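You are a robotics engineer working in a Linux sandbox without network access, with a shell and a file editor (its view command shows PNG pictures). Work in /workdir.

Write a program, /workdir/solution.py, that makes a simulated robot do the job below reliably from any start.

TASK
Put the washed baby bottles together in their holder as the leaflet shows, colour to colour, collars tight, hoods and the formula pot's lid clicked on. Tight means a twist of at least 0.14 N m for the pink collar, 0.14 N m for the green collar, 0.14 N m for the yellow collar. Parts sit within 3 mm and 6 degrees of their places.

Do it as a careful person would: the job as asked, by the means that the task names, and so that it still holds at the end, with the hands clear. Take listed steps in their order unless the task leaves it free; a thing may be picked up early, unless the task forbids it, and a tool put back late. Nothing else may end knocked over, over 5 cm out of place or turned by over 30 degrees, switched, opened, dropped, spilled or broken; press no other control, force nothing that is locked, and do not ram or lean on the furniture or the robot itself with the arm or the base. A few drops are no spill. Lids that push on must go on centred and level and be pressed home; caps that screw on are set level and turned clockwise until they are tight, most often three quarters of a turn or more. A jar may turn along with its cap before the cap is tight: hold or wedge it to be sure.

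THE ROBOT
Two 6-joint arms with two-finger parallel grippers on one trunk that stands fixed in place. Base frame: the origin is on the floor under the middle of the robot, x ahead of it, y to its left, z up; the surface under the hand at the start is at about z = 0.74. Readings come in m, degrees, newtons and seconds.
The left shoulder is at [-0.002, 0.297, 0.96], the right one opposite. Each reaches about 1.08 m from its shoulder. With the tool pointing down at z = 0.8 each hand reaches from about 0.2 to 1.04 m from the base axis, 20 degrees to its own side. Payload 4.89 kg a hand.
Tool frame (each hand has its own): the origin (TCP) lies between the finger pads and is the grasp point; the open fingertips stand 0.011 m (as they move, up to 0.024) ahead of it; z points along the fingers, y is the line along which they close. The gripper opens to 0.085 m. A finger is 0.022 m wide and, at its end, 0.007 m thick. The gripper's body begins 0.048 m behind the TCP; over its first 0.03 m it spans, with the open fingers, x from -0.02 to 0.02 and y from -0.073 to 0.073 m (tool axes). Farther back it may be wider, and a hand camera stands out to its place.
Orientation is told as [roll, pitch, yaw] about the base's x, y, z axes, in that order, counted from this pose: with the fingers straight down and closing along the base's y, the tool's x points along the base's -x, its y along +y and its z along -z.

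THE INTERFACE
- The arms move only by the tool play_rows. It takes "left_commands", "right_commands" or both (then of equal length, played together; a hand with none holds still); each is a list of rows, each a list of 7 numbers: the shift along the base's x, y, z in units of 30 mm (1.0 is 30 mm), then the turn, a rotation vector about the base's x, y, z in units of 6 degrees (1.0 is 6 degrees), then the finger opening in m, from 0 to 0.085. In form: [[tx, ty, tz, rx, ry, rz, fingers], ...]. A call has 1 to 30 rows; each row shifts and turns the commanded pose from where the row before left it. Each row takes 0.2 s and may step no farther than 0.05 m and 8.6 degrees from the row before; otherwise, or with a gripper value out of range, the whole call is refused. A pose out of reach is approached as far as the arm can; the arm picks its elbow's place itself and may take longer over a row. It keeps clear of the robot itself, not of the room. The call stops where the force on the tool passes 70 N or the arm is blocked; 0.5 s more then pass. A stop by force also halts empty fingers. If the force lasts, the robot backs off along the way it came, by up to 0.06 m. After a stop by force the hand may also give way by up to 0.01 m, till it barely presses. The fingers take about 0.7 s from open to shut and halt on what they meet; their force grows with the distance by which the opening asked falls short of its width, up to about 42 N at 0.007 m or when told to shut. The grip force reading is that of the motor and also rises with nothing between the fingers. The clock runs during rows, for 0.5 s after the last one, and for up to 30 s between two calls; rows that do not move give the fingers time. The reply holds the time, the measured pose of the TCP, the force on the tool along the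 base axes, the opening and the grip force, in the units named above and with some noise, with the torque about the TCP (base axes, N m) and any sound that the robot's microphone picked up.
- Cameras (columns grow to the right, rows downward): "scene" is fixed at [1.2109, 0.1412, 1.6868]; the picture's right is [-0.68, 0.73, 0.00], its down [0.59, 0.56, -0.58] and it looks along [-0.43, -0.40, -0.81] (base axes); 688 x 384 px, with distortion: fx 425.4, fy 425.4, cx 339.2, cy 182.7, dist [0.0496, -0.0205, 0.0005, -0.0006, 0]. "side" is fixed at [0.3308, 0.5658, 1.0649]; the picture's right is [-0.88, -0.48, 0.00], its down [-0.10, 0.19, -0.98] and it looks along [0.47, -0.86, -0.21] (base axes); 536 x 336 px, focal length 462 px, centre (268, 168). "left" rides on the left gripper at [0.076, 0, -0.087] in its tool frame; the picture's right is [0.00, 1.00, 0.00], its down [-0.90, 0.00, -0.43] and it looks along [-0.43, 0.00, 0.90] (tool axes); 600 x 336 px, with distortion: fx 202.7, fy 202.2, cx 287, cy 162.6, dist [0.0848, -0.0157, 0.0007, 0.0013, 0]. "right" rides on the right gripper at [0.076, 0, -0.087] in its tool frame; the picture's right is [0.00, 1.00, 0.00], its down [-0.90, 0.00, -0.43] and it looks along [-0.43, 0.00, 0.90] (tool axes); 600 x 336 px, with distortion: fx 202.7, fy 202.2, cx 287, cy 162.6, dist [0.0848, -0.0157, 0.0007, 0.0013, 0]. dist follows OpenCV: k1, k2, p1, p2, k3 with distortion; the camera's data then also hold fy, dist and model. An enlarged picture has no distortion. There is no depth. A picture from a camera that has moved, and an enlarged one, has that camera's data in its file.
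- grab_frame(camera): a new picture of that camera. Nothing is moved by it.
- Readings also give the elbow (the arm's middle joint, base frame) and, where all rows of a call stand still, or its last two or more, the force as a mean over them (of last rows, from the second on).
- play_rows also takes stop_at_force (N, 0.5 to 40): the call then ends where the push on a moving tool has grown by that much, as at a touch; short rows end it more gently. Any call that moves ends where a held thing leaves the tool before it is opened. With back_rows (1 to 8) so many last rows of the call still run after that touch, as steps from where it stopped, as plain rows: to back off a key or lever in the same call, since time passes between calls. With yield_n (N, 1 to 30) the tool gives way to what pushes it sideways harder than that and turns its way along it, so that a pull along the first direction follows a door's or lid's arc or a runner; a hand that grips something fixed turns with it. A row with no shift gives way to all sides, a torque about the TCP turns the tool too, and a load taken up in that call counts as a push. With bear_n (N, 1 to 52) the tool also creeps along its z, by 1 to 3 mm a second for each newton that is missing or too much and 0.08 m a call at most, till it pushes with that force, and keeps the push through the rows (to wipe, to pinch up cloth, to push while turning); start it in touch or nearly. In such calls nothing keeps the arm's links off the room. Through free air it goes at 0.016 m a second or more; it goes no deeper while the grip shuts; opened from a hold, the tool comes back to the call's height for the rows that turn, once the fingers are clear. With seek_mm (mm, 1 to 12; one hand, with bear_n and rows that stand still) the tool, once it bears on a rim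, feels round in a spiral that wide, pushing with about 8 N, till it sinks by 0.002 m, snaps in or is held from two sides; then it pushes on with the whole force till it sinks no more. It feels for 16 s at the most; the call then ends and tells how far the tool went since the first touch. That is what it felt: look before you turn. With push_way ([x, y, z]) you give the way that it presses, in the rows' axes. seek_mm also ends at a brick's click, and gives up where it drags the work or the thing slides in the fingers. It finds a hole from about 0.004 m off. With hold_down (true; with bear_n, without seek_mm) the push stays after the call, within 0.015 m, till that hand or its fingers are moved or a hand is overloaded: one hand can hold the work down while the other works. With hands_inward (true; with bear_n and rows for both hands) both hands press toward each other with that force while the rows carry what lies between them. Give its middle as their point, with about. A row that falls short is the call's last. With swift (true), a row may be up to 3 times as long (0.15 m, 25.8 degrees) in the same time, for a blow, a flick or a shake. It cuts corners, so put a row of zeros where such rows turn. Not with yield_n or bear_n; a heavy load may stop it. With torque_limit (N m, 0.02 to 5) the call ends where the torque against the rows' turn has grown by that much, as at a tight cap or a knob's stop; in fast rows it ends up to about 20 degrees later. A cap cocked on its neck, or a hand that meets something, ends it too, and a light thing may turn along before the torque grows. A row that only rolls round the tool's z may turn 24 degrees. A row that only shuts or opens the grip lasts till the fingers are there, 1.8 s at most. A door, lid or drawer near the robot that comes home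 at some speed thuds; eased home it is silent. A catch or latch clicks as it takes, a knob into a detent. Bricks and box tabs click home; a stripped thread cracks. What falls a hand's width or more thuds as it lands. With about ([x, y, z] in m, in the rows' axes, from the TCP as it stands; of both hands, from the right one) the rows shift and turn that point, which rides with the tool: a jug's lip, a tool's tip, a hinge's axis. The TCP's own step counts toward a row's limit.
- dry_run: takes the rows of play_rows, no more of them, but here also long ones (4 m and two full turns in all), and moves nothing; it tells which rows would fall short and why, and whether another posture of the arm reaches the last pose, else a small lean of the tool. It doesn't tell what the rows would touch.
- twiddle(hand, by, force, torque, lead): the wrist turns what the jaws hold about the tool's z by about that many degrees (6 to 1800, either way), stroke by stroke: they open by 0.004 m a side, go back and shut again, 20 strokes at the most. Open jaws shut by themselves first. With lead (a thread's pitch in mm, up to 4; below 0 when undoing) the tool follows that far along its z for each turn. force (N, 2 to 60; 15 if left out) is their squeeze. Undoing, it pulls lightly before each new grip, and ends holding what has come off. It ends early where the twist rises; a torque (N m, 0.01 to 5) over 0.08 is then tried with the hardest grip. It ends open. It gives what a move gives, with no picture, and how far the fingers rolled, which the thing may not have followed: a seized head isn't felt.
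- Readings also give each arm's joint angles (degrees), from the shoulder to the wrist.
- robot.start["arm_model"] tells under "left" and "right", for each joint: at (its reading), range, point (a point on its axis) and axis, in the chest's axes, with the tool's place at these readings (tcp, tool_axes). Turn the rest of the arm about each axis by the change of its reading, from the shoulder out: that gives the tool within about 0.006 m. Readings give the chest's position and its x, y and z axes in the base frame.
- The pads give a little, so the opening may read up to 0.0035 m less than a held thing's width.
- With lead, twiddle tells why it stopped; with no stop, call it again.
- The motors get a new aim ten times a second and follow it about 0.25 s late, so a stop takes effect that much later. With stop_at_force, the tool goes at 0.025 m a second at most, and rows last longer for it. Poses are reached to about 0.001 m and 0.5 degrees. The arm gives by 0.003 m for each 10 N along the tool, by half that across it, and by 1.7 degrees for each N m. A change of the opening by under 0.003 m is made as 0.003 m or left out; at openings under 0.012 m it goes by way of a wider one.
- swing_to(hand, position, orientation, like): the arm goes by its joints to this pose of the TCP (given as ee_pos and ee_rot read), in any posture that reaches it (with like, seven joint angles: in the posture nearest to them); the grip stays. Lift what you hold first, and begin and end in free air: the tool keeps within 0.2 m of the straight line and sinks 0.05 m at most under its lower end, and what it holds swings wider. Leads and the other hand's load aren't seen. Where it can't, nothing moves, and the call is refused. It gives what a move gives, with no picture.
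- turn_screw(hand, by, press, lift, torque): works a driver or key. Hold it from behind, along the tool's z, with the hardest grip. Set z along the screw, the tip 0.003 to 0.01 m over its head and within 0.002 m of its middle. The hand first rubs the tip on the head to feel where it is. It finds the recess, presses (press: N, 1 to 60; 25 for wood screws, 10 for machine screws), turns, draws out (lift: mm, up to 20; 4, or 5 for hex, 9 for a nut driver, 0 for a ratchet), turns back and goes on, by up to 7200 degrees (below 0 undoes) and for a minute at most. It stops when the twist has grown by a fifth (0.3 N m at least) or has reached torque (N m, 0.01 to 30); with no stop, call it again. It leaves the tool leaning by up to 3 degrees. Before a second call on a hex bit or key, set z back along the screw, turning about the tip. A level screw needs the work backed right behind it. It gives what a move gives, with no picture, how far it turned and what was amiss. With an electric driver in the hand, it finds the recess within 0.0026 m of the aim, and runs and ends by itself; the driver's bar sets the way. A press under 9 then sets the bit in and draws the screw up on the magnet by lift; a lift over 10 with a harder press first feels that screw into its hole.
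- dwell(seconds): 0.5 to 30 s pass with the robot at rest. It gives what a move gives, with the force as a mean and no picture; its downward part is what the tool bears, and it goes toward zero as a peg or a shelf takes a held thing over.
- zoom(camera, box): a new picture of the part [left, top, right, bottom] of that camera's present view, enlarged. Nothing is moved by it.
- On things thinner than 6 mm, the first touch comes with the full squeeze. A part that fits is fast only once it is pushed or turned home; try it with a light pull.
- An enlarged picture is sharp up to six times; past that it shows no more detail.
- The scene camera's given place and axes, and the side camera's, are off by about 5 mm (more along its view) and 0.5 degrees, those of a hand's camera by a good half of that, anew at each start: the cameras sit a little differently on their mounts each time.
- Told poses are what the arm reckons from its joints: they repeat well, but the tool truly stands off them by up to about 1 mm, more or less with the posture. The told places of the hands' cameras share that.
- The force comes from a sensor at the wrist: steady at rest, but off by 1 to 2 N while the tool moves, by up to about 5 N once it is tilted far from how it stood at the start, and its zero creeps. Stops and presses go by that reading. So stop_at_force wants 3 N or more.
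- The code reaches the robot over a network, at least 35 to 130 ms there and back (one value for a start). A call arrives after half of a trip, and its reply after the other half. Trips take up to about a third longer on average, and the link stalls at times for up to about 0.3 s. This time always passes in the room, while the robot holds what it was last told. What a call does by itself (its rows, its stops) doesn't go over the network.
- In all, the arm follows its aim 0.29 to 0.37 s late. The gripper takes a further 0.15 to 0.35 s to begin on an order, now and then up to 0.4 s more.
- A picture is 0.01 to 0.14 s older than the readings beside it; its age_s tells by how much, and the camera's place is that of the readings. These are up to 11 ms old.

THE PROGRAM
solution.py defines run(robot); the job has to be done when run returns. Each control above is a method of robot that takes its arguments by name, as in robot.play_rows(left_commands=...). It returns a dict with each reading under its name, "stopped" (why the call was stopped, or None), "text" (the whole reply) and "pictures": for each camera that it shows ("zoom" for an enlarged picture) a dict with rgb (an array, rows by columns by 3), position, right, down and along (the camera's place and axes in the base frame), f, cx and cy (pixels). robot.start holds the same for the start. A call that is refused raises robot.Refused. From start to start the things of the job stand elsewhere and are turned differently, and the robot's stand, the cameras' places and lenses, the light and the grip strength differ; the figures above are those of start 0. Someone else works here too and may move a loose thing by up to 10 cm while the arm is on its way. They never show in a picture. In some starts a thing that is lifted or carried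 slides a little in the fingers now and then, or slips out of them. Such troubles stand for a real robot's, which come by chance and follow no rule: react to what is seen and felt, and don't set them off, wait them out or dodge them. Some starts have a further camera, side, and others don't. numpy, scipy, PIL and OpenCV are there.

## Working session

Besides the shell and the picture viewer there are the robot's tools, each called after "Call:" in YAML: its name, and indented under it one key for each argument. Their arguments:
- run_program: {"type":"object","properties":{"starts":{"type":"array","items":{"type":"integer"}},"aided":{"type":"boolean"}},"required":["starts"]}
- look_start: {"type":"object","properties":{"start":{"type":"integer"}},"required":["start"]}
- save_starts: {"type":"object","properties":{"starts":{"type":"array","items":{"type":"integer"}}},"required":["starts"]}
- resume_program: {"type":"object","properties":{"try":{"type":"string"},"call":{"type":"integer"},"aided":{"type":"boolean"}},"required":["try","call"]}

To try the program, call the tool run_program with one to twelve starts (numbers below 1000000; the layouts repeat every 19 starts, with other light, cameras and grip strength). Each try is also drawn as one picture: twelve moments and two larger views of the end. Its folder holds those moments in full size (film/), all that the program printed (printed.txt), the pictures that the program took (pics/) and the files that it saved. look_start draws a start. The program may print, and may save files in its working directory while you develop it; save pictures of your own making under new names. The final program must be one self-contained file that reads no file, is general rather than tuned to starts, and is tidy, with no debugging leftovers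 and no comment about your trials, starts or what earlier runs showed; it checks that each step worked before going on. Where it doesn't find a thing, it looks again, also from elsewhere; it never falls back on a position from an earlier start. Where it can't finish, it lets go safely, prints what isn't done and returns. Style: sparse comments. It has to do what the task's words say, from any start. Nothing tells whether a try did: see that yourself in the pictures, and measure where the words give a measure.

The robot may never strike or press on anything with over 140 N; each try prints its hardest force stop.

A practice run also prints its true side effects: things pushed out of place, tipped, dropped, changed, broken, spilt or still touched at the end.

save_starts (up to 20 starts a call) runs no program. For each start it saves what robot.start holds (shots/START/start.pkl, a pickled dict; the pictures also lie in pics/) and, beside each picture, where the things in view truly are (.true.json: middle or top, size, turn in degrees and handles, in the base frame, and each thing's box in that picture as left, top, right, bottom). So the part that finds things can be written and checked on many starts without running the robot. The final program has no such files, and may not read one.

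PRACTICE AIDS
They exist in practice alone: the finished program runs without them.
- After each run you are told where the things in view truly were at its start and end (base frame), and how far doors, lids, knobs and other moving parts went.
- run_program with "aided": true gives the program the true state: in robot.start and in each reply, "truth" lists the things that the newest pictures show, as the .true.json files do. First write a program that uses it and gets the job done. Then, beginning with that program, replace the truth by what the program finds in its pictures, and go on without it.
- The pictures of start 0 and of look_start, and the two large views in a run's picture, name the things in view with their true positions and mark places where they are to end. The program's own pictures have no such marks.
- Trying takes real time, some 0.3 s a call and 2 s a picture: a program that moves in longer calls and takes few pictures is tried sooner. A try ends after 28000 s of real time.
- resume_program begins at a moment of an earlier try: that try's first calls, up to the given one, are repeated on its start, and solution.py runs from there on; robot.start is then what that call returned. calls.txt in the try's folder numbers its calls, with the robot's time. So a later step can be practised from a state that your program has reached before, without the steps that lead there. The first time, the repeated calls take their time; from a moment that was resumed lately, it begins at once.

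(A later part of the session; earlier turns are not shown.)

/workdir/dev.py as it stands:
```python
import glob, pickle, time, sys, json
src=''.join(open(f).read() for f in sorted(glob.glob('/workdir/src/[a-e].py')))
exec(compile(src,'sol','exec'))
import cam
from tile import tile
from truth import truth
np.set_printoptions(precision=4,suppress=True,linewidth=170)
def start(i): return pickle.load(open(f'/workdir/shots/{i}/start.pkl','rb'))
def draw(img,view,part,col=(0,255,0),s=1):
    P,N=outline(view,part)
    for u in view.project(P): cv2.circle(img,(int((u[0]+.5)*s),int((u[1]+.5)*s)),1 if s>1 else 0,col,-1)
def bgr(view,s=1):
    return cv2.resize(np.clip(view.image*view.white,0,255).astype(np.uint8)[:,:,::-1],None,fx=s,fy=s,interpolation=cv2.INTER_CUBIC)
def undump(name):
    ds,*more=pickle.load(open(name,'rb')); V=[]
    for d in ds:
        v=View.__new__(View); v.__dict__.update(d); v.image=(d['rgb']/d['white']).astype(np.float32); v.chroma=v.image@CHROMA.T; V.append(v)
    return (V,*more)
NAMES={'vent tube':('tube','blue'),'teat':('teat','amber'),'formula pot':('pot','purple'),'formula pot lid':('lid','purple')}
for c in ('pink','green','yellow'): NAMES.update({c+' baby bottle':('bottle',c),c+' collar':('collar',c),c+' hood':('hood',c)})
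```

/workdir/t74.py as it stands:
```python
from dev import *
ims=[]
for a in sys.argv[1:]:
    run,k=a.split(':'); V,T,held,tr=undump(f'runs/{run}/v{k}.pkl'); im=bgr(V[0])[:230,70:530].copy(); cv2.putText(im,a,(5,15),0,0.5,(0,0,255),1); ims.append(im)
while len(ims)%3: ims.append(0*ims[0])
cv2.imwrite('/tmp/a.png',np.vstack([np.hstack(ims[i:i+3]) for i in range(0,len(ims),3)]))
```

Call:
run_program:
  starts: [0,1,2,4,6,8,9,10]
  aided: true

```text
start 0: the program ran to its end; ended at 2627 s after 1312 calls; force stops 0; side effects: none; picture: runs/056_start0/film.png
truly, at the start (base frame, m): pink baby bottle middle [0.821, -0.471, 0.795], turned 53.0 degrees; vent tube middle [0.738, 0.057, 0.751], turned -42.0 degrees; teat middle [0.703, -0.391, 0.759], turned 116.0 degrees; green baby bottle middle [0.824, -0.006, 0.795], turned 106.0 degrees; vent tube middle [0.909, -0.208, 0.751], turned -29.0 degrees; teat middle [0.639, -0.422, 0.759], turned 172.0 degrees; yellow baby bottle middle [0.995, 0.02, 0.795], turned 24.0 degrees; vent tube middle [0.705, -0.231, 0.751], turned -100.0 degrees; teat middle [0.608, -0.511, 0.759], turned -98.0 degrees; formula pot middle [0.732, -0.569, 0.771], turned 77.0 degrees; pink collar middle [0.595, -0.114, 0.75], turned -67.0 degrees; pink hood middle [0.574, -0.425, 0.763], turned -14.0 degrees; green collar middle [0.833, -0.574, 0.75], turned -80.0 degrees; green hood middle [0.583, -0.216, 0.763], turned 56.0 degrees; yellow collar middle [0.902, -0.399, 0.75], turned 63.0 degrees; yellow hood middle [0.681, -0.125, 0.763], turned -5.0 degrees
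truly, at the end (base frame, m): pink baby bottle middle [0.807, -0.133, 0.801], turned -31.0 degrees; vent tube middle [0.806, -0.133, 0.822], turned -115.0 degrees; teat middle [0.806, -0.133, 0.878], turned 21.0 degrees; green baby bottle middle [0.807, -0.214, 0.801], turned 97.0 degrees; vent tube middle [0.806, -0.294, 0.822], turned 126.0 degrees; teat middle [0.806, -0.294, 0.878], turned 80.0 degrees; yellow baby bottle middle [0.806, -0.293, 0.801], turned -74.0 degrees; vent tube middle [0.807, -0.214, 0.822], turned -164.0 degrees; teat middle [0.807, -0.215, 0.878], turned -69.0 degrees; formula pot middle [0.807, -0.373, 0.777], turned 172.0 degrees; pink collar middle [0.807, -0.133, 0.855], turned 109.0 degrees; pink hood middle [0.807, -0.133, 0.88], turned 14.0 degrees; green collar middle [0.169, -0.109, 0.056], turned -152.0 degrees; green hood middle [0.583, -0.216, 0.763], turned 56.0 degrees; yellow collar middle [0.806, -0.293, 0.855], turned -122.0 degrees; yellow hood middle [0.806, -0.293, 0.88], turned -25.0 degrees
At the green well: the part slipped out of the fingers.
At the green well: the part slipped out of the fingers.
At the green well: the part is nowhere to be seen.
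At the green well: the part is nowhere to be seen.
At the green well: the part is nowhere to be seen.
At the green well: the part is nowhere to be seen.
At the green well: the part is nowhere to be seen.
At the green well: the part is nowhere to be seen.
At the green well: there is no way to take the part.
At the green well: there is no way to take the part.
At the green well: there is no way to take the part.
At the green well: there is no way to take the part.
At the purple well: the part slipped out of the fingers.
At the purple well: the part slipped out of the fingers.
At the purple well: the part is not where it was.
At the purple well: the part slipped out of the fingers.
Not done: collar in the green well, hood in the green well.

start 1: the program ran to its end; ended at 3323 s after 1655 calls; force stops 0; side effects: feed vent2 on the floor; picture: runs/056_start1/film.png
truly, at the start (base frame, m): pink baby bottle middle [0.691, -0.685, 0.795], turned -106.0 degrees; vent tube middle [0.834, -0.02, 0.751], turned -14.0 degrees; teat middle [0.505, -0.269, 0.759], turned -38.0 degrees; green baby bottle middle [0.591, -0.061, 0.795], turned -114.0 degrees; vent tube middle [0.787, 0.044, 0.751], turned -149.0 degrees; teat middle [0.556, -0.472, 0.759], turned 174.0 degrees; yellow baby bottle middle [0.573, -0.302, 0.795], turned 95.0 degrees; vent tube middle [0.782, -0.163, 0.751], turned -44.0 degrees; teat middle [0.53, -0.578, 0.759], turned -161.0 degrees; formula pot middle [0.492, -0.648, 0.771], turned 20.0 degrees; pink collar middle [0.383, -0.076, 0.75], turned 61.0 degrees; pink hood middle [0.782, -0.361, 0.763], turned 69.0 degrees; green collar middle [0.673, -0.585, 0.75], turned -102.0 degrees; green hood middle [0.487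, -0.416, 0.763], turned -58.0 degrees; yellow collar middle [0.746, -0.492, 0.75], turned -72.0 degrees; yellow hood middle [0.596, 0.053, 0.763], turned 39.0 degrees
truly, at the end (base frame, m): pink baby bottle middle [0.658, -0.185, 0.801], turned 116.0 degrees; vent tube middle [0.657, -0.264, 0.822], turned -80.0 degrees; teat middle [0.658, -0.264, 0.878], turned 22.0 degrees; green baby bottle middle [0.658, -0.265, 0.801], turned -75.0 degrees; vent tube middle [0.658, -0.185, 0.822], turned -18.0 degrees; teat middle [0.657, -0.185, 0.878], turned 85.0 degrees; yellow baby bottle middle [0.656, -0.345, 0.801], turned 104.0 degrees; vent tube middle [-0.209, -0.355, 0.011], turned 104.0 degrees; teat middle [0.63, -0.309, 0.782], turned 122.0 degrees; formula pot middle [0.656, -0.425, 0.777], turned 40.0 degrees; pink collar middle [0.658, -0.185, 0.855], turned -17.0 degrees; pink hood middle [0.658, -0.185, 0.88], turned -78.0 degrees; green collar middle [0.658, -0.265, 0.855], turned -14.0 degrees; green hood middle [0.658, -0.265, 0.88], turned -39.0 degrees; yellow collar middle [0.746, -0.492, 0.75], turned -72.0 degrees; yellow hood middle [0.596, 0.053, 0.763], turned 39.0 degrees
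At the pink well: the part slipped out of the fingers.
At the pink well: the part slipped out of the fingers.
At the green well: the part slipped out of the fingers.
At the green well: the part slipped out of the fingers.
At the green well: the part slipped out of the fingers.
At the yellow well: the part is nowhere to be seen.
At the yellow well: the part is nowhere to be seen.
At the yellow well: the part is nowhere to be seen.
At the yellow well: the part is nowhere to be seen.
At the yellow well: the part is nowhere to be seen.
At the yellow well: the part is nowhere to be seen.
At the yellow well: the part is nowhere to be seen.
At the yellow well: the part is nowhere to be seen.
At the yellow well: the part is nowhere to be seen.
At the yellow well: the part is nowhere to be seen.
At the yellow well: the part is nowhere to be seen.
At the yellow well: the part is nowhere to be seen.
At the green well: the part slipped out of the fingers.
At the green well: the part slipped out of the fingers.
At the green well: the part slipped out of the fingers.
At the green well: the fingers did not close on the part.
At the green well: the part slipped out of the fingers.
At the pink well: the part slipped out of the fingers.
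At the pink well: the part slipped out of the fingers.
At the pink well: the part slipped out of the fingers.
Not done: tube in the yellow well, teat in the yellow well, collar in the yellow well, hood in the yellow well.

start 2: the program ran to its end; ended at 1909 s after 931 calls; force stops 0; side effects: none; picture: runs/056_start2/film.png
truly, at the start (base frame, m): pink baby bottle middle [0.756, -0.502, 0.795], turned -150.0 degrees; vent tube middle [0.922, 0.02, 0.751], turned -176.0 degrees; teat middle [0.647, -0.187, 0.759], turned -30.0 degrees; green baby bottle middle [0.513, 0.111, 0.795], turned 143.0 degrees; vent tube middle [0.618, 0.068, 0.751], turned 31.0 degrees; teat middle [0.593, -0.247, 0.759], turned -119.0 degrees; yellow baby bottle middle [0.628, -0.042, 0.795], turned -95.0 degrees; vent tube middle [0.568, -0.107, 0.751], turned 87.0 degrees; teat middle [0.66, -0.457, 0.759], turned -117.0 degrees; formula pot middle [0.591, -0.584, 0.771], turned 169.0 degrees; pink collar middle [0.453, -0.083, 0.75], turned 12.0 degrees; pink hood middle [0.736, -0.428, 0.763], turned 4.0 degrees; green collar middle [0.579, -0.336, 0.75], turned -165.0 degrees; green hood middle [0.862, -0.119, 0.763], turned -89.0 degrees; yellow collar middle [0.667, -0.311, 0.75], turned -171.0 degrees; yellow hood middle [0.773, 0.11, 0.763], turned 27.0 degrees
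truly, at the end (base frame, m): pink baby bottle middle [0.757, -0.084, 0.801], turned 121.0 degrees; vent tube middle [0.756, -0.244, 0.822], turned 112.0 degrees; teat middle [0.756, -0.164, 0.878], turned 163.0 degrees; green baby bottle middle [0.757, -0.165, 0.801], turned -13.0 degrees; vent tube middle [0.758, -0.084, 0.822], turned -82.0 degrees; teat middle [0.758, -0.084, 0.878], turned -155.0 degrees; yellow baby bottle middle [0.756, -0.245, 0.801], turned -103.0 degrees; vent tube middle [0.756, -0.164, 0.822], turned 156.0 degrees; teat middle [0.756, -0.244, 0.878], turned 150.0 degrees; formula pot middle [0.756, -0.325, 0.777], turned -161.0 degrees; pink collar middle [0.757, -0.084, 0.855], turned -130.0 degrees; pink hood middle [0.757, -0.084, 0.88], turned 28.0 degrees; green collar middle [0.757, -0.165, 0.855], turned -159.0 degrees; green hood middle [0.757, -0.165, 0.88], turned 167.0 degrees; yellow collar middle [0.756, -0.245, 0.855], turned 16.0 degrees; yellow hood middle [0.756, -0.245, 0.88], turned -4.0 degrees
At the green well: the part slipped out of the fingers.
At the green well: the part slipped out of the fingers.
At the green well: the part slipped out of the fingers.
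At the yellow well: the part slipped out of the fingers.
At the yellow well: the part slipped out of the fingers.
At the pink well: the part slipped out of the fingers.
At the green well: the part slipped out of the fingers.
At the green well: the part slipped out of the fingers.
At the green well: the part slipped out of the fingers.
At the yellow well: the part slipped out of the fingers.
At the yellow well: the part slipped out of the fingers.
At the purple well: the part slipped out of the fingers.
The bottles and the pot are put together.

start 4: the program ran to its end; ended at 1770 s after 941 calls; force stops 0; side effects: mend cartridge tipped; feed vent2 on the floor; mend cartridge was pushed out of place; picture: runs/056_start4/film.png
truly, at the start (base frame, m): pink baby bottle middle [0.706, -0.232, 0.795], turned -171.0 degrees; vent tube middle [0.381, 0.253, 0.751], turned 57.0 degrees; teat middle [0.711, 0.222, 0.759], turned -133.0 degrees; green baby bottle middle [0.631, 0.066, 0.795], turned -26.0 degrees; vent tube middle [0.389, -0.089, 0.751], turned 100.0 degrees; teat middle [0.422, -0.227, 0.759], turned -15.0 degrees; yellow baby bottle middle [0.717, -0.11, 0.795], turned 99.0 degrees; vent tube middle [0.568, 0.212, 0.76], turned -16.0 degrees; teat middle [0.551, -0.517, 0.759], turned -83.0 degrees; formula pot middle [0.803, -0.444, 0.771], turned -165.0 degrees; pink collar middle [0.358, 0.077, 0.75], turned 150.0 degrees; pink hood middle [0.457, -0.447, 0.763], turned 53.0 degrees; green collar middle [0.647, -0.443, 0.75], turned -55.0 degrees; green hood middle [0.5, -0.214, 0.763], turned 156.0 degrees; yellow collar middle [0.549, 0.108, 0.75], turned 79.0 degrees; yellow hood middle [0.453, 0.114, 0.763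], turned 58.0 degrees
truly, at the end (base frame, m): pink baby bottle middle [0.612, -0.034, 0.801], turned 38.0 degrees; vent tube middle [0.609, -0.115, 0.822], turned -56.0 degrees; teat middle [0.608, -0.114, 0.878], turned 69.0 degrees; green baby bottle middle [0.609, -0.114, 0.801], turned -169.0 degrees; vent tube middle [0.611, -0.034, 0.822], turned -64.0 degrees; teat middle [0.611, -0.034, 0.878], turned -172.0 degrees; yellow baby bottle middle [0.532, -0.226, 0.765], turned 172.0 degrees; vent tube middle [0.184, -0.319, 0.011], turned -137.0 degrees; teat middle [0.551, -0.517, 0.759], turned -83.0 degrees; formula pot middle [0.608, -0.274, 0.777], turned -159.0 degrees; pink collar middle [0.612, -0.034, 0.855], turned 159.0 degrees; pink hood middle [0.612, -0.034, 0.88], turned 115.0 degrees; green collar middle [0.609, -0.114, 0.855], turned 73.0 degrees; green hood middle [0.609, -0.114, 0.88], turned 138.0 degrees; yellow collar middle [0.549, 0.108, 0.75], turned 79.0 degrees; yellow hood middle [0.453, 0.114, 0.763], turned 58.0 degrees
At the yellow well: the part slipped out of the fingers.
At the yellow well: the part has come off.
At the yellow well: the part is not where it was.
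At the yellow well: the part slipped out of the fingers.
At the yellow well: the part slipped out of the fingers.
At the yellow well: the part slipped out of the fingers.
At the yellow well: the part slipped out of the fingers.
At the yellow well: the part slipped out of the fingers.
At the yellow well: the part is nowhere to be seen.
At the yellow well: the part is not where it was.
At the green well: the part slipped out of the fingers.
At the green well: the part does not go into its place.
While putting that right: the part slipped out of the fingers.
At the green well: the part slipped out of the fingers.
At the purple well: the part slipped out of the fingers.
Not done: tube in the yellow well, teat in the yellow well, collar in the yellow well, hood in the yellow well.

start 6: the program ran to its end; ended at 2391 s after 1200 calls; force stops 0; side effects: none; picture: runs/056_start6/film.png
truly, at the start (base frame, m): pink baby bottle middle [0.747, -0.288, 0.795], turned 14.0 degrees; vent tube middle [0.517, -0.104, 0.751], turned 127.0 degrees; teat middle [0.373, 0.106, 0.759], turned -17.0 degrees; green baby bottle middle [0.654, 0.05, 0.795], turned -112.0 degrees; vent tube middle [0.546, 0.019, 0.751], turned 141.0 degrees; teat middle [0.49, -0.33, 0.759], turned 65.0 degrees; yellow baby bottle middle [0.787, -0.092, 0.795], turned 116.0 degrees; vent tube middle [0.47, 0.052, 0.751], turned -4.0 degrees; teat middle [0.479, -0.403, 0.759], turned -41.0 degrees; formula pot middle [0.661, -0.57, 0.771], turned -155.0 degrees; pink collar middle [0.599, 0.132, 0.75], turned -22.0 degrees; pink hood middle [0.591, -0.438, 0.763], turned -174.0 degrees; green collar middle [0.75, -0.557, 0.75], turned 108.0 degrees; green hood middle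 [0.557, -0.194, 0.763], turned 131.0 degrees; yellow collar middle [0.758, -0.215, 0.75], turned -10.0 degrees; yellow hood middle [0.416, -0.07, 0.763], turned -52.0 degrees
truly, at the end (base frame, m): pink baby bottle middle [0.654, -0.087, 0.801], turned -122.0 degrees; vent tube middle [0.653, -0.247, 0.822], turned -38.0 degrees; teat middle [0.654, -0.166, 0.878], turned -179.0 degrees; green baby bottle middle [0.653, -0.167, 0.801], turned -10.0 degrees; vent tube middle [0.654, -0.087, 0.822], turned -13.0 degrees; teat middle [0.654, -0.087, 0.878], turned -20.0 degrees; yellow baby bottle middle [0.653, -0.247, 0.801], turned 17.0 degrees; vent tube middle [0.654, -0.167, 0.822], turned -44.0 degrees; teat middle [0.653, -0.246, 0.878], turned 114.0 degrees; formula pot middle [0.652, -0.328, 0.777], turned -106.0 degrees; pink collar middle [0.654, -0.087, 0.855], turned 120.0 degrees; pink hood middle [0.654, -0.087, 0.88], turned -141.0 degrees; green collar middle [0.653, -0.167, 0.855], turned -120.0 degrees; green hood middle [0.653, -0.167, 0.88], turned 40.0 degrees; yellow collar middle [0.653, -0.247, 0.855], turned -36.0 degrees; yellow hood middle [0.653, -0.247, 0.88], turned -83.0 degrees
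At the pink well: the part slipped out of the fingers.
At the green well: the part slipped out of the fingers.
At the green well: the part slipped out of the fingers.
At the green well: the part slipped out of the fingers.
At the green well: the part slipped out of the fingers.
At the pink well: the part slipped out of the fingers.
At the yellow well: the part slipped out of the fingers.
At the yellow well: the part slipped out of the fingers.
At the yellow well: the part slipped out of the fingers.
At the yellow well: the part is not where it was.
At the yellow well: the part slipped out of the fingers.
At the yellow well: the part does not go into its place.
At the yellow well: the part slipped out of the fingers.
At the purple well: the part is not where it was.
At the purple well: the part slipped out of the fingers.
The bottles and the pot are put together.

start 8: the program ran to its end; ended at 2692 s after 1306 calls; force stops 0; side effects: none; picture: runs/056_start8/film.png
truly, at the start (base frame, m): pink baby bottle middle [0.617, -0.274, 0.795], turned 156.0 degrees; vent tube middle [0.536, 0.15, 0.751], turned -91.0 degrees; teat middle [0.799, 0.082, 0.759], turned 149.0 degrees; green baby bottle middle [0.644, 0.071, 0.795], turned 153.0 degrees; vent tube middle [0.975, 0.121, 0.751], turned 44.0 degrees; teat middle [0.72, 0.121, 0.759], turned 166.0 degrees; yellow baby bottle middle [0.495, -0.008, 0.795], turned -72.0 degrees; vent tube middle [0.718, 0.212, 0.751], turned 130.0 degrees; teat middle [0.473, -0.412, 0.759], turned -63.0 degrees; formula pot middle [0.531, -0.329, 0.771], turned -138.0 degrees; pink collar middle [0.657, -0.061, 0.75], turned -108.0 degrees; pink hood middle [0.694, -0.427, 0.763], turned 127.0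 degrees; green collar middle [0.939, -0.492, 0.75], turned 147.0 degrees; green hood middle [0.642, -0.174, 0.763], turned -153.0 degrees; yellow collar middle [0.85, -0.17, 0.75], turned 53.0 degrees; yellow hood middle [0.48, 0.082, 0.763], turned 79.0 degrees
truly, at the end (base frame, m): pink baby bottle middle [0.758, -0.036, 0.801], turned 37.0 degrees; vent tube middle [0.758, -0.035, 0.822], turned -99.0 degrees; teat middle [0.757, -0.115, 0.878], turned 143.0 degrees; green baby bottle middle [0.757, -0.115, 0.801], turned 96.0 degrees; vent tube middle [0.757, -0.195, 0.822], turned -42.0 degrees; teat middle [0.758, -0.035, 0.878], turned 17.0 degrees; yellow baby bottle middle [0.757, -0.195, 0.801], turned -93.0 degrees; vent tube middle [0.757, -0.115, 0.822], turned 78.0 degrees; teat middle [0.758, -0.195, 0.878], turned -44.0 degrees; formula pot middle [0.758, -0.275, 0.777], turned -138.0 degrees; pink collar middle [0.758, -0.036, 0.855], turned 1.0 degrees; pink hood middle [0.758, -0.036, 0.88], turned -9.0 degrees; green collar middle [0.568, -0.094, 0.75], turned 167.0 degrees; green hood middle [0.517, -0.201, 0.763], turned -157.0 degrees; yellow collar middle [0.766, -0.192, 0.882], turned -5.0 degrees; yellow hood middle [0.48, 0.082, 0.763], turned 79.0 degrees
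At the green well: the part slipped out of the fingers.
At the green well: the part slipped out of the fingers.
At the pink well: the fingers did not close on the part.
At the pink well: the part slipped out of the fingers.
At the pink well: the part slipped out of the fingers.
At the yellow well: the fingers did not close on the part.
At the yellow well: the part slipped out of the fingers.
At the yellow well: the part slipped out of the fingers.
At the green well: the part slipped out of the fingers.
At the green well: the part slipped out of the fingers.
At the green well: the part slipped out of the fingers.
At the green well: there is no way to take the part.
At the green well: there is no way to take the part.
At the green well: there is no way to take the part.
At the green well: there is no way to take the part.
At the green well: there is no way to take the part.
At the green well: there is no way to take the part.
At the green well: there is no way to take the part.
At the yellow well: the part slipped out of the fingers.
At the yellow well: the part is nowhere to be seen.
At the yellow well: the fingers did not close on the part.
At the yellow well: the fingers did not close on the part.
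At the yellow well: the fingers did not close on the part.
At the yellow well: there is no way to take the part.
At the yellow well: there is no way to take the part.
At the yellow well: there is no way to take the part.
At the pink well: the part slipped out of the fingers.
At the pink well: the part slipped out of the fingers.
At the pink well: the part is not where it was.
Not done: tube in the yellow well, teat in the yellow well, collar in the green well, collar in the yellow well, hood in the green well, hood in the yellow well.

start 9: the program ran to its end; ended at 2945 s after 1305 calls; force stops 0; side effects: none; picture: runs/056_start9/film.png
truly, at the start (base frame, m): pink baby bottle middle [0.812, -0.505, 0.795], turned 60.0 degrees; vent tube middle [0.475, 0.0, 0.751], turned -156.0 degrees; teat middle [0.501, -0.158, 0.759], turned 99.0 degrees; green baby bottle middle [0.623, 0.175, 0.795], turned -14.0 degrees; vent tube middle [0.537, 0.087, 0.751], turned -1.0 degrees; teat middle [0.578, -0.071, 0.759], turned -166.0 degrees; yellow baby bottle middle [0.763, -0.135, 0.795], turned -122.0 degrees; vent tube middle [0.778, -0.046, 0.751], turned -81.0 degrees; teat middle [0.574, -0.416, 0.759], turned -113.0 degrees; formula pot middle [0.673, -0.374, 0.771], turned 105.0 degrees; pink collar middle [0.42, -0.121, 0.75], turned 107.0 degrees; pink hood middle [0.434, -0.467, 0.763], turned -47.0 degrees; green collar middle [0.504, -0.312, 0.75], turned 109.0 degrees; green hood middle [0.46, -0.222, 0.763], turned -104.0 degrees; yellow collar middle [0.562, -0.234, 0.75], turned 32.0 degrees; yellow hood middle [0.374, 0.154, 0.763], turned -57.0 degrees
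truly, at the end (base frame, m): pink baby bottle middle [0.657, -0.043, 0.801], turned -27.0 degrees; vent tube middle [0.657, -0.042, 0.822], turned 10.0 degrees; teat middle [0.657, -0.042, 0.878], turned -52.0 degrees; green baby bottle middle [0.655, -0.123, 0.801], turned 122.0 degrees; vent tube middle [0.655, -0.122, 0.822], turned 124.0 degrees; teat middle [0.581, -0.069, 0.759], turned -163.0 degrees; yellow baby bottle middle [0.361, -0.28, 0.795], turned -119.0 degrees; vent tube middle [0.683, -0.303, 0.786], turned 135.0 degrees; teat middle [0.655, -0.122, 0.878], turned 146.0 degrees; formula pot middle [0.481, -0.143, 0.771], turned 152.0 degrees; pink collar middle [0.657, -0.043, 0.855], turned -38.0 degrees; pink hood middle [0.657, -0.043, 0.88], turned 4.0 degrees; green collar middle [0.655, -0.123, 0.855], turned -40.0 degrees; green hood middle [0.655, -0.123, 0.88], turned -93.0 degrees; yellow collar middle [0.562, -0.234, 0.75], turned 32.0 degrees; yellow hood middle [0.374, 0.154, 0.763], turned -57.0 degrees
At the green well: the part slipped out of the fingers.
At the green well: the part slipped out of the fingers.
At the green well: the part slipped out of the fingers.
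At the green well: the part slipped out of the fingers.
At the yellow well: the part does not go into its place.
At the green well: the part slipped out of the fingers.
At the yellow well: the part has come off.
At the yellow well: the part slipped out of the fingers.
At the yellow well: the part slipped out of the fingers.
At the yellow well: the part slipped out of the fingers.
At the yellow well: the part slipped out of the fingers.
At the yellow well: the part slipped out of the fingers.
At the yellow well: the part slipped out of the fingers.
At the yellow well: the part slipped out of the fingers.
At the yellow well: the part has come off.
At the purple well: the part does not go into its place.
At the purple well: the part does not go into its place.
At the purple well: the part does not go into its place.
At the purple well: the part does not go into its place.
At the purple well: the part does not go into its place.
At the purple well: the part does not go into its place.
At the purple well: the part does not go into its place.
At the purple well: the part does not go into its place.
At the purple well: the part does not go into its place.
While putting that right: the part slipped out of the fingers.
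At the purple well: the part slipped out of the fingers.
At the purple well: the part does not go into its place.
Not done: tube in the yellow well, teat in the yellow well, collar in the yellow well, hood in the yellow well, pot in the purple well, lid in the purple well.

start 10: the program ran to its end; ended at 3170 s after 1583 calls; force stops 0; side effects: feed pot on the floor; picture: runs/056_start10/film.png
truly, at the start (base frame, m): pink baby bottle middle [0.527, -0.159, 0.795], turned 54.0 degrees; vent tube middle [0.692, -0.042, 0.751], turned 174.0 degrees; teat middle [0.634, 0.0, 0.759], turned -68.0 degrees; green baby bottle middle [0.777, -0.127, 0.795], turned -73.0 degrees; vent tube middle [0.538, 0.126, 0.76], turned 5.0 degrees; teat middle [0.783, -0.262, 0.759], turned -178.0 degrees; yellow baby bottle middle [0.558, -0.037, 0.795], turned -121.0 degrees; vent tube middle [0.75, 0.105, 0.751], turned -129.0 degrees; teat middle [0.478, -0.539, 0.759], turned 159.0 degrees; formula pot middle [0.636, -0.475, 0.771], turned -107.0 degrees; pink collar middle [0.54, -0.256, 0.75], turned -135.0 degrees; pink hood middle [0.6, -0.591, 0.763], turned 12.0 degrees; green collar middle [0.51, -0.377, 0.75], turned 12.0 degrees; green hood middle [0.788, -0.382, 0.763], turned 96.0 degrees; yellow collar middle [0.674, -0.558, 0.75], turned 153.0 degrees; yellow hood middle [0.411, -0.069, 0.763], turned 3.0 degrees
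truly, at the end (base frame, m): pink baby bottle middle [0.656, -0.135, 0.801], turned -71.0 degrees; vent tube middle [0.655, -0.295, 0.822], turned 172.0 degrees; teat middle [0.656, -0.135, 0.878], turned 159.0 degrees; green baby bottle middle [0.656, -0.215, 0.801], turned -101.0 degrees; teat middle [0.655, -0.294, 0.878], turned 66.0 degrees; yellow baby bottle middle [0.655, -0.295, 0.801], turned 96.0 degrees; vent tube middle [0.657, -0.215, 0.822], turned 82.0 degrees; teat middle [0.657, -0.215, 0.878], turned 157.0 degrees; formula pot middle [0.116, -0.363, 0.025], turned -124.0 degrees; pink collar middle [0.656, -0.135, 0.855], turned -71.0 degrees; pink hood middle [0.656, -0.135, 0.88], turned 72.0 degrees; green collar middle [0.656, -0.215, 0.855], turned -121.0 degrees; green hood middle [0.656, -0.215, 0.88], turned 117.0 degrees; yellow collar middle [0.655, -0.295, 0.855], turned -113.0 degrees; yellow hood middle [0.655, -0.295, 0.88], turned -27.0 degrees; formula pot lid middle [0.746, -0.472, 0.746], turned -77.0 degrees
At the pink well: the part slipped out of the fingers.
At the pink well: the part slipped out of the fingers.
At the green well: the part slipped out of the fingers.
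At the yellow well: the part slipped out of the fingers.
At the green well: the part slipped out of the fingers.
At the purple well: the part slipped out of the fingers.
At the purple well: the part slipped out of the fingers.
At the purple well: the part is nowhere to be seen.
At the purple well: the part is nowhere to be seen.
At the purple well: the part is nowhere to be seen.
At the purple well: the part is nowhere to be seen.
At the purple well: the part is nowhere to be seen.
At the purple well: the part is nowhere to be seen.
At the purple well: the part is nowhere to be seen.
At the purple well: the part is nowhere to be seen.
At the purple well: the part is nowhere to be seen.
At the purple well: the part is nowhere to be seen.
Not done: pot in the purple well, lid in the purple well.
```

```bash
cd /workdir; python t73.py 056; grep -h DROP runs/056_*/log.txt | wc -l; grep -n -A14 "DROP collar green" runs/056_start0/log.txt | cut -c1-200 | head -60
```

```text
start0 366/v53 collar green ([0.169, -0.109, 0.056], 180) 10 ['the part is nowhere to', 'the part is nowhere to', 'the part is nowhere to']
start1 128/v30 bottle green ([0.686, -0.311, 0.797], 90) 0 []
start1 1121/v420 teat amber ([0.632, -0.306, 0.782], 110) 0 []
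start1 1171/v434 teat amber ([0.576, -0.107, 0.75], 110) 1 ['the fingers did not cl']
start10 759/v111 pot purple ([0.116, -0.363, 0.025], 90) 10 ['the part is nowhere to', 'the part is nowhere to', 'the part is nowhere to']
start2 469/v110 teat amber ([0.758, -0.164, 0.878], 0) 0 []
start4 311/v68 tube blue ([0.184, -0.319, 0.011], 81) 2 ['the part is nowhere to', 'the part is not where ']
start6 29/v10 bottle pink ([0.689, -0.258, 0.797], 90) 0 []
start6 745/v130 collar yellow ([0.729, -0.28, 0.75], 180) 1 ['the part is not where ']
start8 165/v43 tube blue None 1 ['the fingers did not cl']
start8 714/v136 collar green ([0.571, -0.095, 0.75], 180) 7 ['there is no way to tak', 'there is no way to tak', 'there is no way to tak']
start8 781/v157 collar yellow ([0.764, -0.191, 0.882], 41) 7 ['the part is nowhere to', 'the fingers did not cl', 'the fingers did not cl']
start8 1160/v312 hood pink ([0.602, -0.282, 0.763], 180) 1 ['the part is not where ']
84
81
98:340/v45 DROP collar green [0.805 -0.213 0.955]
99-340/v45 TROUBLE green ('collar',) the part slipped out of the fingers
100-346/v47   track 0.9794 [0.784 -0.377]
101-346/v47   confirm teat 0.9179 [0.943 0.015] err [1.2, 0.5, -0.0] tilt 0/0
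102-346/v47   confirm collar 0.3213 [-4.62 2.6] err [-98.8, 108.4, 105.0] tilt 0/0
103-346/v47   confirm teat 0.4272 [-0.254 -0.177] err [0.6, 0.7, 0.0] tilt 0/0
104-346/v47   patch ('collar', 'green') [0.930 -0.230 0.805]
105-354/v51   flat err [1.2, 0.6, -0.4] tilt 90/90 0.9859
106-354/v51     free 0.8819 0.003136 False [0.955 -0.222 0.764] 52.41 err [1.2, 0.6, -0.3] tilt 89/90
107-354/v51     free 0.6112 0.003544 False [0.954 -0.224 0.763] -127.3 err [0.1, -0.5, -1.3] tilt 91/90
108-354/v51     free 0.8839 0.003142 False [0.955 -0.222 0.764] 52.6 err [1.2, 0.6, -0.3] tilt 89/90
109-354/v51     free 0.6138 0.003522 False [0.954 -0.224 0.763] -127.3 err [0.2, -0.5, -1.3] tilt 91/90
110-354/v51     free 0.6686 0.008747 True [0.954 -0.225 0.762] 27.71 err [0.5, -1.9, -1.7] tilt 119/90
111-354/v51     free 0.6213 0.01152 True [0.950 -0.227 0.765] -144.4 err [-3.8, -4.2, 0.9] tilt 75/90
112-354/v51   pinned (np.False_, array([ 0.95515258, -0.22239173,  0.76363743]), 'err [1.2, 0.6, -0.4] tilt 90/90')
--
116:366/v53 DROP collar green [0.427 -0.151 0.978]
117-366/v53 TROUBLE green ('collar',) the part slipped out of the fingers
118-367/v53    ! None heard: thud
119-372/v55   track 0.9777 [0.022 -0.010]
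120-372/v55   confirm teat 0.9251 [0.137 0.053] err [1.3, 0.5, -0.0] tilt 0/0
121-372/v55   confirm collar 0.3497 [-4.29 2.85] err [-98.7, 108.5, 105.0] tilt 0/0
122-372/v55   confirm teat 0.4656 [0.187 0.028] err [0.8, 0.7, 0.0] tilt 0/0
123-372/v55   patch ('collar', 'green') [0.970 -0.320 0.805]
124-380/v59   flat None 0.35
125-380/v59   pinned None
126-380/v59   patch ('collar', 'green') [0.980 -0.150 0.825]
127-388/v63   flat None 0.35
128-388/v63     free 0.2104 -0.02453 True [0.994 -0.327 0.774] -152.8 err [824.6, -218.2, 718.5] tilt 103/180
129-388/v63     free 0.1881 -0.01775 True [0.994 -0.332 0.787] 28.6 err [825.4, -223.0, 731.1] tilt 89/180
130-388/v63     free 0.1771 -0.02054 True [0.997 -0.332 0.785] -136.4 err [827.9, -223.1, 728.8] tilt 72/180
```

```bash
cd /workdir && grep -B3 -A1 "^366/v53 DROP" runs/056_start0/log.txt | cut -c1-220; grep -B4 -A1 "^759/v111 DROP" runs/056_start10/log.txt | cut -c1-220;  grep -B4 -A1 "^311/v68 DROP" runs/056_start4/log.txt | cut -c1-220; grep -B4 "DROP tube" runs/056_start1/log.txt | cut -c1-200; sed -n 360,368p runs/056_start0/calls.txt | cut -c1-200; cat t29.py
```

```text
359/v53 take right collar green [0.954 -0.222 0.764] 0.9016 err [0.5, 0.9, 0.3] tilt 90/90 open 0.057 slant -85 False 
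364/v53   width 0.0481 42
366/v53    ! None heard: thud
366/v53 DROP collar green [0.427 -0.151 0.978]
366/v53 TROUBLE green ('collar',) the part slipped out of the fingers
751/v111 take right pot purple [0.692 -0.457 0.764] 0.7729 err [0.8, 2.3, -1.3] tilt 90/90 open 0.07 slant 90 False 
756/v111   width 0.0483 39.8
757/v111   short of aim [1.51 -2.37 -16.2]
759/v111    ! None heard: thud
759/v111 DROP pot purple [0.607 -0.306 0.977]
759/v111 TROUBLE purple ('pot',) the part slipped out of the fingers
298/v67   set down [0.460 -0.080 0.751] -0.002089
304/v68 take right tube blue [0.458 -0.080 0.751] 0.8599 err [1.1, 0.6, -0.0] tilt 80/81 open 0.054 slant 40 True 
309/v68   width 0.032 26
311/v68    ! None heard: thud, thud, thud
311/v68 DROP tube blue [0.447 -0.089 0.968]
311/v68 TROUBLE yellow ('tube',) the part slipped out of the fingers
218/v44   hole [0.345 -0.193] err [0.5, -0.8, 0.5] tilt 0/0
221/v45 take right tube blue [0.835 -0.020 0.751] 0.8638 err [0.8, 0.2, 0.1] tilt 80/81 open 0.054 slant -85 False 
226/v45   width 0.0323 23.7
228/v45    ! None heard: thud
228/v45 DROP tube blue [0.649 -0.108 0.956]
--
265/v57   set down [0.520 -0.160 0.751] -0.001405
271/v58 take right tube blue [0.521 -0.159 0.751] 0.8628 err [0.5, -0.5, 0.0] tilt 80/81 open 0.054 slant 40 True 
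276/v58   width 0.0319 22.6
278/v58    ! None heard: thud, thud, thud
278/v58 DROP tube blue [0.525 -0.229 0.957]
360 706.9 s play_rows
361 708.0 s play_rows
362 709.1 s play_rows
363 710.2 s play_rows
364 712.1 s play_rows
365 713.4 s play_rows
366 719.8 s play_rows
367 721.1 s play_rows
368 723.2 s play_rows
from dev import *
def state(run,c):
    S=sorted(int(f.split('/s')[-1][:-4]) for f in glob.glob(f'runs/{run}/s[0-9]*.pkl'))
    d=pickle.load(open(f'runs/{run}/s{max(s for s in S if s<=c)}.pkl','rb'))
    w=World(d['holder']); w.room,w.rack,w.furniture=d['room'],d['rack'],d['furniture']; w.loose=[Part(*p) for p in d['loose']]; w.fitted={k:Part(*p) for k,p in d['fitted'].items()}
    return w
if __name__=='__main__':
    w=state(sys.argv[1],int(sys.argv[2])); print([(p.kind,p.colour,p.middle.round(3)) for p in w.loose])
    V,T,held,tr=undump(f'runs/{sys.argv[1]}/v{sys.argv[3]}.pkl')
    print([(p.kind,p.colour,p.middle.round(3),round(float(p.certainty),2)) for p in w.observe(V)])
    print([(p.kind,p.colour,w.support(V,p)[0],match(V[0],p)[:2],w.in_sight(V[0].eye,p.middle)) for p in w.loose], w.room[:2,3])
```

```bash
cd /workdir && f=runs/056_start8/log.txt; n=$(grep -n "^714/v136 DROP" $f | cut -d: -f1); sed -n "$n,+75p" $f | grep -v "free\|track" | cut -c1-190 | head -60
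```

```text
714/v136 DROP collar green [0.591 -0.123 0.860]
714/v136 TROUBLE green ('collar',) the part slipped out of the fingers
720/v138   confirm teat 0.868 [0.086 -0.227] err [1.7, 0.2, -0.0] tilt 0/0
720/v138   confirm collar 0.3666 [-4.61 2.62] err [-96.4, -21.7, 105.0] tilt 0/0
720/v138   confirm teat 0.4337 [-0.084 -0.198] err [1.2, 0.5, 0.0] tilt 0/0
720/v138   patch ('collar', 'green') [0.940 -0.060 0.805]
729/v142   flat None 0.35
729/v142   pinned (np.True_, array([ 0.76697798, -0.11434642,  0.77532156]), 'err [196.0, -19.3, 25.3] tilt 77/180')
729/v142 TROUBLE green ('collar',) there is no way to take the part
735/v144   confirm teat 0.8622 [-0.000 0.149] err [1.5, 0.5, -0.0] tilt 0/0
735/v144   confirm collar 0.373 [-4.46 2.77] err [-96.5, -21.6, 105.0] tilt 0/0
735/v144   confirm teat 0.4444 [0.120 0.045] err [1.0, 0.7, 0.0] tilt 0/0
735/v144 TROUBLE green ('collar',) there is no way to take the part
741/v146   confirm teat 0.9061 [-0.023 -0.252] err [1.6, 0.1, -0.0] tilt 0/0
741/v146   confirm collar 0.2787 [-3.41 3.77] err [-95.3, -20.7, 105.0] tilt 0/0
741/v146   confirm teat 0.5346 [0.037 -0.031] err [1.1, 0.5, 0.0] tilt 0/0
741/v146 TROUBLE green ('collar',) there is no way to take the part
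747/v148   confirm teat 0.8872 [0.047 0.394] err [1.5, 0.5, -0.0] tilt 0/0
747/v148   confirm collar 0.2676 [-1.51 2.81] err [-93.4, -21.7, 105.0] tilt 0/0
747/v148   confirm teat 0.5867 [0.174 0.174] err [1.3, 0.7, 0.0] tilt 0/0
747/v148 TROUBLE green ('collar',) there is no way to take the part
753/v150   confirm teat 0.8351 [-0.175 -0.145] err [1.5, 0.3, -0.0] tilt 0/0
753/v150   confirm collar 0.2806 [-4.55 2.77] err [-96.2, -21.6, 105.0] tilt 0/0
753/v150   confirm teat 0.4632 [-0.245 -0.099] err [1.1, 0.6, 0.0] tilt 0/0
753/v150 TROUBLE green ('collar',) there is no way to take the part
759/v152   confirm collar 0.2013 [-3.59 -1.49] err [183.9, -21.0, 105.0] tilt 0/180
759/v152   confirm teat 0.8974 [-0.044 -0.526] err [1.4, -0.0, -0.0] tilt 0/0
759/v152   confirm collar 0.2393 [-2 3.75] err [-94.0, -20.5, 105.0] tilt 0/0
759/v152   confirm teat 0.528 [-0.118 -0.127] err [0.9, 0.6, 0.0] tilt 0/0
759/v152 TROUBLE green ('collar',) there is no way to take the part
765/v154   confirm teat 0.793 [0.202 0.572] err [1.7, 0.4, 0.0] tilt 0/0
765/v154   confirm teat 0.6514 [0.223 0.225] err [1.3, 0.7, 0.0] tilt 0/0
765/v154 TROUBLE green ('collar',) there is no way to take the part
771/v156   confirm teat 0.8081 [-0.218 -0.197] err [1.5, 0.4, 0.0] tilt 0/0
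771/v156   confirm collar 0.3276 [-0.232 4.01] err [-92.0, -20.1, 105.0] tilt 0/0
771/v156   confirm teat 0.5464 [0.477 -1.02] err [1.7, -0.1, 0.0] tilt 0/0
774/v157 take right collar yellow [0.851 -0.170 0.750] 0.8772 err [1.4, -0.0, -0.0] tilt 0/0 open 0.068 slant 0 True 
779/v157   width 0.0479 27
781/v157 DROP collar yellow [0.759 -0.196 0.952]
781/v157 TROUBLE yellow ('collar',) the part slipped out of the fingers
787/v159   confirm teat 0.8535 [-0.005 0.083] err [1.7, 0.3, 0.0] tilt 0/0
787/v159   confirm teat 0.1606 [0.392 0.425] err [2.2, 0.1, 0.0] tilt 0/0
787/v159   confirm tube 0 [0.000 0.000] err [2.2, 0.2, 0.5] tilt 0/0
787/v159   patch ('collar', 'yellow') [0.790 -0.210 0.835]
796/v163   flat None 0.35
796/v163   pinned (np.True_, array([ 0.93675052, -0.29550296,  0.78457886]), 'err [172.8, -104.5, -97.4] tilt 45/41')
812/v171   patch ('tube', 'blue') [0.600 0.360 0.815]
821/v175   flat None 0.35
821/v175   pinned None
833/v181   patch ('tube', 'blue') [0.660 0.340 0.835]
841/v185   flat None 0.35
841/v185   pinned None
841/v185 TROUBLE yellow ('tube',) the part is nowhere to be seen
847/v187   confirm teat 0.8934 [-0.009 0.002] err [1.7, 0.3, 0.0] tilt 0/0
```

```bash
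cd /workdir && f=runs/056_start9/log.txt; grep -n "DROP\|TROUBLE\|take\|pinned\|tap\|lowered" $f | cut -c1-190 | sed -n 12,62p
```

```text
48:113/v31   pinned (np.False_, array([0.66204434, 0.15003431, 0.76462361]), 'err [0.0, 1.0, -0.4] tilt 90/90')
49:116/v32 take right bottle green [0.662 0.150 0.765] 0.9093 err [0.0, 1.0, -0.0] tilt 90/90 open 0.07 slant -50 False 
51:123/v32 DROP bottle green [0.617 0.129 0.913]
52:123/v32 TROUBLE green ('bottle',) the part slipped out of the fingers
64:138/v38   pinned (np.False_, array([0.63100956, 0.13951277, 0.76478763]), 'err [0.0, 1.5, -0.2] tilt 90/90')
65:141/v39 take right bottle green [0.631 0.139 0.765] 0.8958 err [0.4, 1.4, -0.1] tilt 90/90 open 0.07 slant -45 False 
69:158/v42 take right bottle green [0.359 -0.018 0.795] 0.7184 err [0.4, 1.5, -0.0] tilt 0/0 open 0.07 slant 0 True 
71:165/v42 DROP bottle green [0.598 -0.130 0.988]
72:165/v42 TROUBLE green ('bottle',) the part slipped out of the fingers
84:179/v48   pinned (np.False_, array([ 0.54901054, -0.09507861,  0.79499995]), 'err [0.0, 0.9, -0.0] tilt 0/0')
85:184/v50 take right bottle green [0.549 -0.095 0.795] 0.8428 err [0.0, 0.6, -0.0] tilt 0/0 open 0.07 slant 0 True 
89:195/v51   lowered 0.0003992 [-0.500 1 1.7]
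90:200/v52 take right bottle yellow [0.762 -0.134 0.795] 0.7771 err [-0.7, 0.8, 0.0] tilt 0/0 open 0.07 slant 0 True 
94:211/v53   lowered 0.01328 [1.4 0.100 1.9]
97:214/v53 TROUBLE yellow ('bottle',) the part does not go into its place
102:228/v57 take right tube blue [0.475 0.002 0.751] 0.8672 err [0.4, 1.6, -0.2] tilt 80/80 open 0.054 slant 45 True 
106:240/v58   lowered 0.007044 [-0.500 -0.400 1.4]
107:247/v58   tap -0.0008364 tube
111:253/v60 take right tube blue [0.537 0.087 0.751] 0.8474 err [0.4, 0.3, 0.3] tilt 80/80 open 0.054 slant 40 True 
114:260/v60 DROP tube blue [0.575 -0.071 0.997]
115:260/v60 TROUBLE green ('tube',) the part slipped out of the fingers
127:278/v68   pinned None
136:286/v72   pinned None
137:289/v73 take right tube blue [0.368 -0.080 0.751] 0.908 err [-0.3, 0.8, 0.2] tilt 80/81 open 0.054 slant 40 True 
141:303/v74   lowered 0.005605 [0.100 0.200 1.4]
142:310/v74   tap -0.0005364 tube
146:317/v77 take right tube blue [0.779 -0.045 0.751] 0.878 err [0.6, 1.4, 0.2] tilt 80/80 open 0.054 slant -90 False 
150:333/v79 take right tube blue [0.459 -0.040 0.751] 0.9024 err [0.0, 1.3, 0.1] tilt 80/81 open 0.054 slant 40 True 
154:345/v80   lowered -0.001273 [0.400 -0.100 0.200]
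156:350/v80   tap -0.007636 tube
157:351/v80 TROUBLE yellow ('tube',) the part has come off
171:365/v86   pinned (np.False_, array([ 0.48738182, -0.07721783,  0.75038611]), 'err [-0.6, 0.8, -0.6] tilt 81/81')
172:368/v87 take right tube blue [0.488 -0.077 0.751] 0.9223 err [0.1, 0.9, 0.1] tilt 81/81 open 0.054 slant 80 False 
174:375/v87 DROP tube blue [0.509 -0.056 0.843]
175:375/v87 TROUBLE yellow ('tube',) the part slipped out of the fingers
189:394/v95   pinned (np.False_, array([ 0.46369735, -0.15516585,  0.75084453]), 'err [-0.3, 0.8, -0.2] tilt 80/81')
190:397/v96 take right tube blue [0.464 -0.155 0.751] 0.9064 err [0.4, 0.8, -0.1] tilt 80/81 open 0.018 slant 0 False 
196:422/v98 take right tube blue [0.480 -0.020 0.751] 0.9057 err [0.1, 0.8, 0.2] tilt 80/81 open 0.054 slant 40 True 
198:429/v98 DROP tube blue [0.553 -0.114 0.982]
199:429/v98 TROUBLE yellow ('tube',) the part slipped out of the fingers
213:444/v104   pinned (np.False_, array([ 0.50760764, -0.11677799,  0.75085035]), 'err [-0.4, 1.2, -0.1] tilt 81/81')
214:451/v106 take right tube blue [0.508 -0.117 0.751] 0.9358 err [0.1, 1.2, 0.0] tilt 81/81 open 0.021 slant -85 False 
216:456/v106 DROP tube blue [0.474 -0.020 0.799]
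217:456/v106 TROUBLE yellow ('tube',) the part slipped out of the fingers
231:471/v112   pinned (np.False_, array([ 0.54417296, -0.01939338,  0.75067336]), 'err [1.2, 1.6, -0.3] tilt 81/81')
232:475/v113 take right tube blue [0.543 -0.020 0.751] 0.8981 err [-0.1, 1.3, 0.2] tilt 81/81 open 0.054 slant 40 True 
235:481/v113 DROP tube blue [0.541 -0.127 0.973]
236:481/v113 TROUBLE yellow ('tube',) the part slipped out of the fingers
250:500/v121   pinned None
259:521/v131   pinned (np.False_, array([ 0.39136734, -0.0885199 ,  0.76048493]), 'err [0.4, 1.5, -0.5] tilt 95/97')
260:524/v132 take right tube blue [0.390 -0.088 0.761] 0.8973 err [-0.5, 1.7, -0.5] tilt 95/97 open 0.054 slant 50 True 
```

```bash
cd /workdir && f=runs/056_start9/log.txt; sed -n '90,101p;150,160p' $f | cut -c1-190; grep -n "DROP\|TROUBLE\|take\|pinned\|tap\|lowered" $f | cut -c1-170 | sed -n 63,85p; python t74.py 056_start9:53 056_start9:55 056_start9:56 056_start9:80 056_start8:139 056_start8:140 056_start8:141 056_start8:158 056_start8:161
```

```text
200/v52 take right bottle yellow [0.762 -0.134 0.795] 0.7771 err [-0.7, 0.8, 0.0] tilt 0/0 open 0.07 slant 0 True 
205/v52   width 0.05 29.2
208/v53   track 0.9409 [-0.580 -0.118]
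208/v53   in hand 0.7917 0.05 29.7 0.9053 [-0.453 -0.188 -0.229] prior err [0.7, 0.4, 0.6] tilt 0/0 fit err [0.2, 0.2, 0.4] tilt 0/0
211/v53   lowered 0.01328 [1.4 0.100 1.9]
212/v53   seek 0.01358 [0.163 -2.18]  it sank and bears again, or i
213/v53   seek 0.01258 [-6.54 -4.08] 
214/v53 TROUBLE yellow ('bottle',) the part does not go into its place
217/v54   in hand 1 0.0491 27.7 0.6954 [0.260 0.260 -11.8] prior err [-0.0, 0.4, 12.1] tilt 0/0 fit err [0.3, 0.7, 0.3] tilt 0/0
219/v54   set down [0.360 -0.280 0.795] 0.001368
225/v56   track 0.9962 [-7.08 -3.21]
225/v56   confirm bottle 0.5287 [-6.66 5.05] err [281.6, 87.8, 6.0] tilt 0/0
333/v79 take right tube blue [0.459 -0.040 0.751] 0.9024 err [0.0, 1.3, 0.1] tilt 80/81 open 0.054 slant 40 True 
338/v79   width 0.0323 17.4
341/v80   track 0.971 [0.376 0.309]
341/v80   in hand 0.828 0.0321 17.6 0.7853 [-0.185 0.879 -1.79] prior err [0.1, -0.2, 1.5] tilt 0/2 fit err [-0.1, 0.7, -0.3] tilt 3/2
345/v80   lowered -0.001273 [0.400 -0.100 0.200]
347/v80    ! None heard: thud
350/v80   tap -0.007636 tube
351/v80 TROUBLE yellow ('tube',) the part has come off
357/v82   track 0.9984 [-0.931 -0.036]
357/v82   confirm tube 0.8661 [0.089 0.006] err [-0.1, 1.6, 0.5] tilt 0/0
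357/v82   hole [-0.009 -0.147] err [-0.1, 1.5, 0.5] tilt 0/0
263:531/v132 DROP tube blue [0.556 -0.121 1]
264:531/v132 TROUBLE yellow ('tube',) the part slipped out of the fingers
278:550/v140   pinned (np.False_, array([ 0.44965099, -0.10356777,  0.75086828]), 'err [-0.3, 1.4, -0.1] tilt 81/81')
279:553/v141 take right tube blue [0.450 -0.104 0.751] 0.8794 err [0.1, 1.1, -0.2] tilt 81/81 open 0.054 slant 90 False 
281:560/v141 DROP tube blue [0.456 -0.044 0.814]
282:560/v141 TROUBLE yellow ('tube',) the part slipped out of the fingers
296:579/v149   pinned (np.False_, array([ 0.49003641, -0.10379339,  0.75063775]), 'err [0.0, 1.2, -0.4] tilt 80/81')
297:582/v150 take right tube blue [0.489 -0.103 0.751] 0.9296 err [-0.6, 1.5, -0.0] tilt 80/81 open 0.054 slant 40 True 
299:589/v150 DROP tube blue [0.427 -0.079 0.944]
300:589/v150 TROUBLE yellow ('tube',) the part slipped out of the fingers
314:603/v156   pinned (np.False_, array([ 0.56573585, -0.14404067,  0.75074531]), 'err [-0.3, 1.0, -0.3] tilt 81/81')
315:606/v157 take right tube blue [0.566 -0.144 0.751] 0.8251 err [-0.5, 0.5, -0.2] tilt 81/81 open 0.021 slant -85 False 
319:622/v159 take right tube blue [0.480 -0.020 0.751] 0.7846 err [-0.6, 1.0, 0.4] tilt 80/81 open 0.054 slant 40 True 
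323:636/v160   lowered -0.001419 [0.100 0.100 0.800]
325:641/v160   tap -0.006536 tube
326:642/v160 TROUBLE yellow ('tube',) the part has come off
340:657/v166   pinned (np.True_, array([ 0.63834917, -0.30452341,  0.77755644]), 'err [-0.7, 0.5, 0.6] tilt 116/116')
341:660/v167 take right teat amber [0.497 -0.166 0.759] 0.9212 err [0.2, 1.5, -0.0] tilt 0/0 open 0.053 slant 0 True 
347:675/v168   lowered 0.008707
351:683/v170 take right teat amber [0.574 -0.415 0.759] 0.9359 err [-0.1, 0.7, -0.0] tilt 0/0 open 0.053 slant 7.5 True 
357:692/v171   lowered 0.00888
359:698/v171   lowered 0.005661
363:706/v173 take right collar pink [0.419 -0.121 0.750] 0.8953 err [-0.4, 1.5, -0.0] tilt 0/0 open 0.068 slant 0 True 
```

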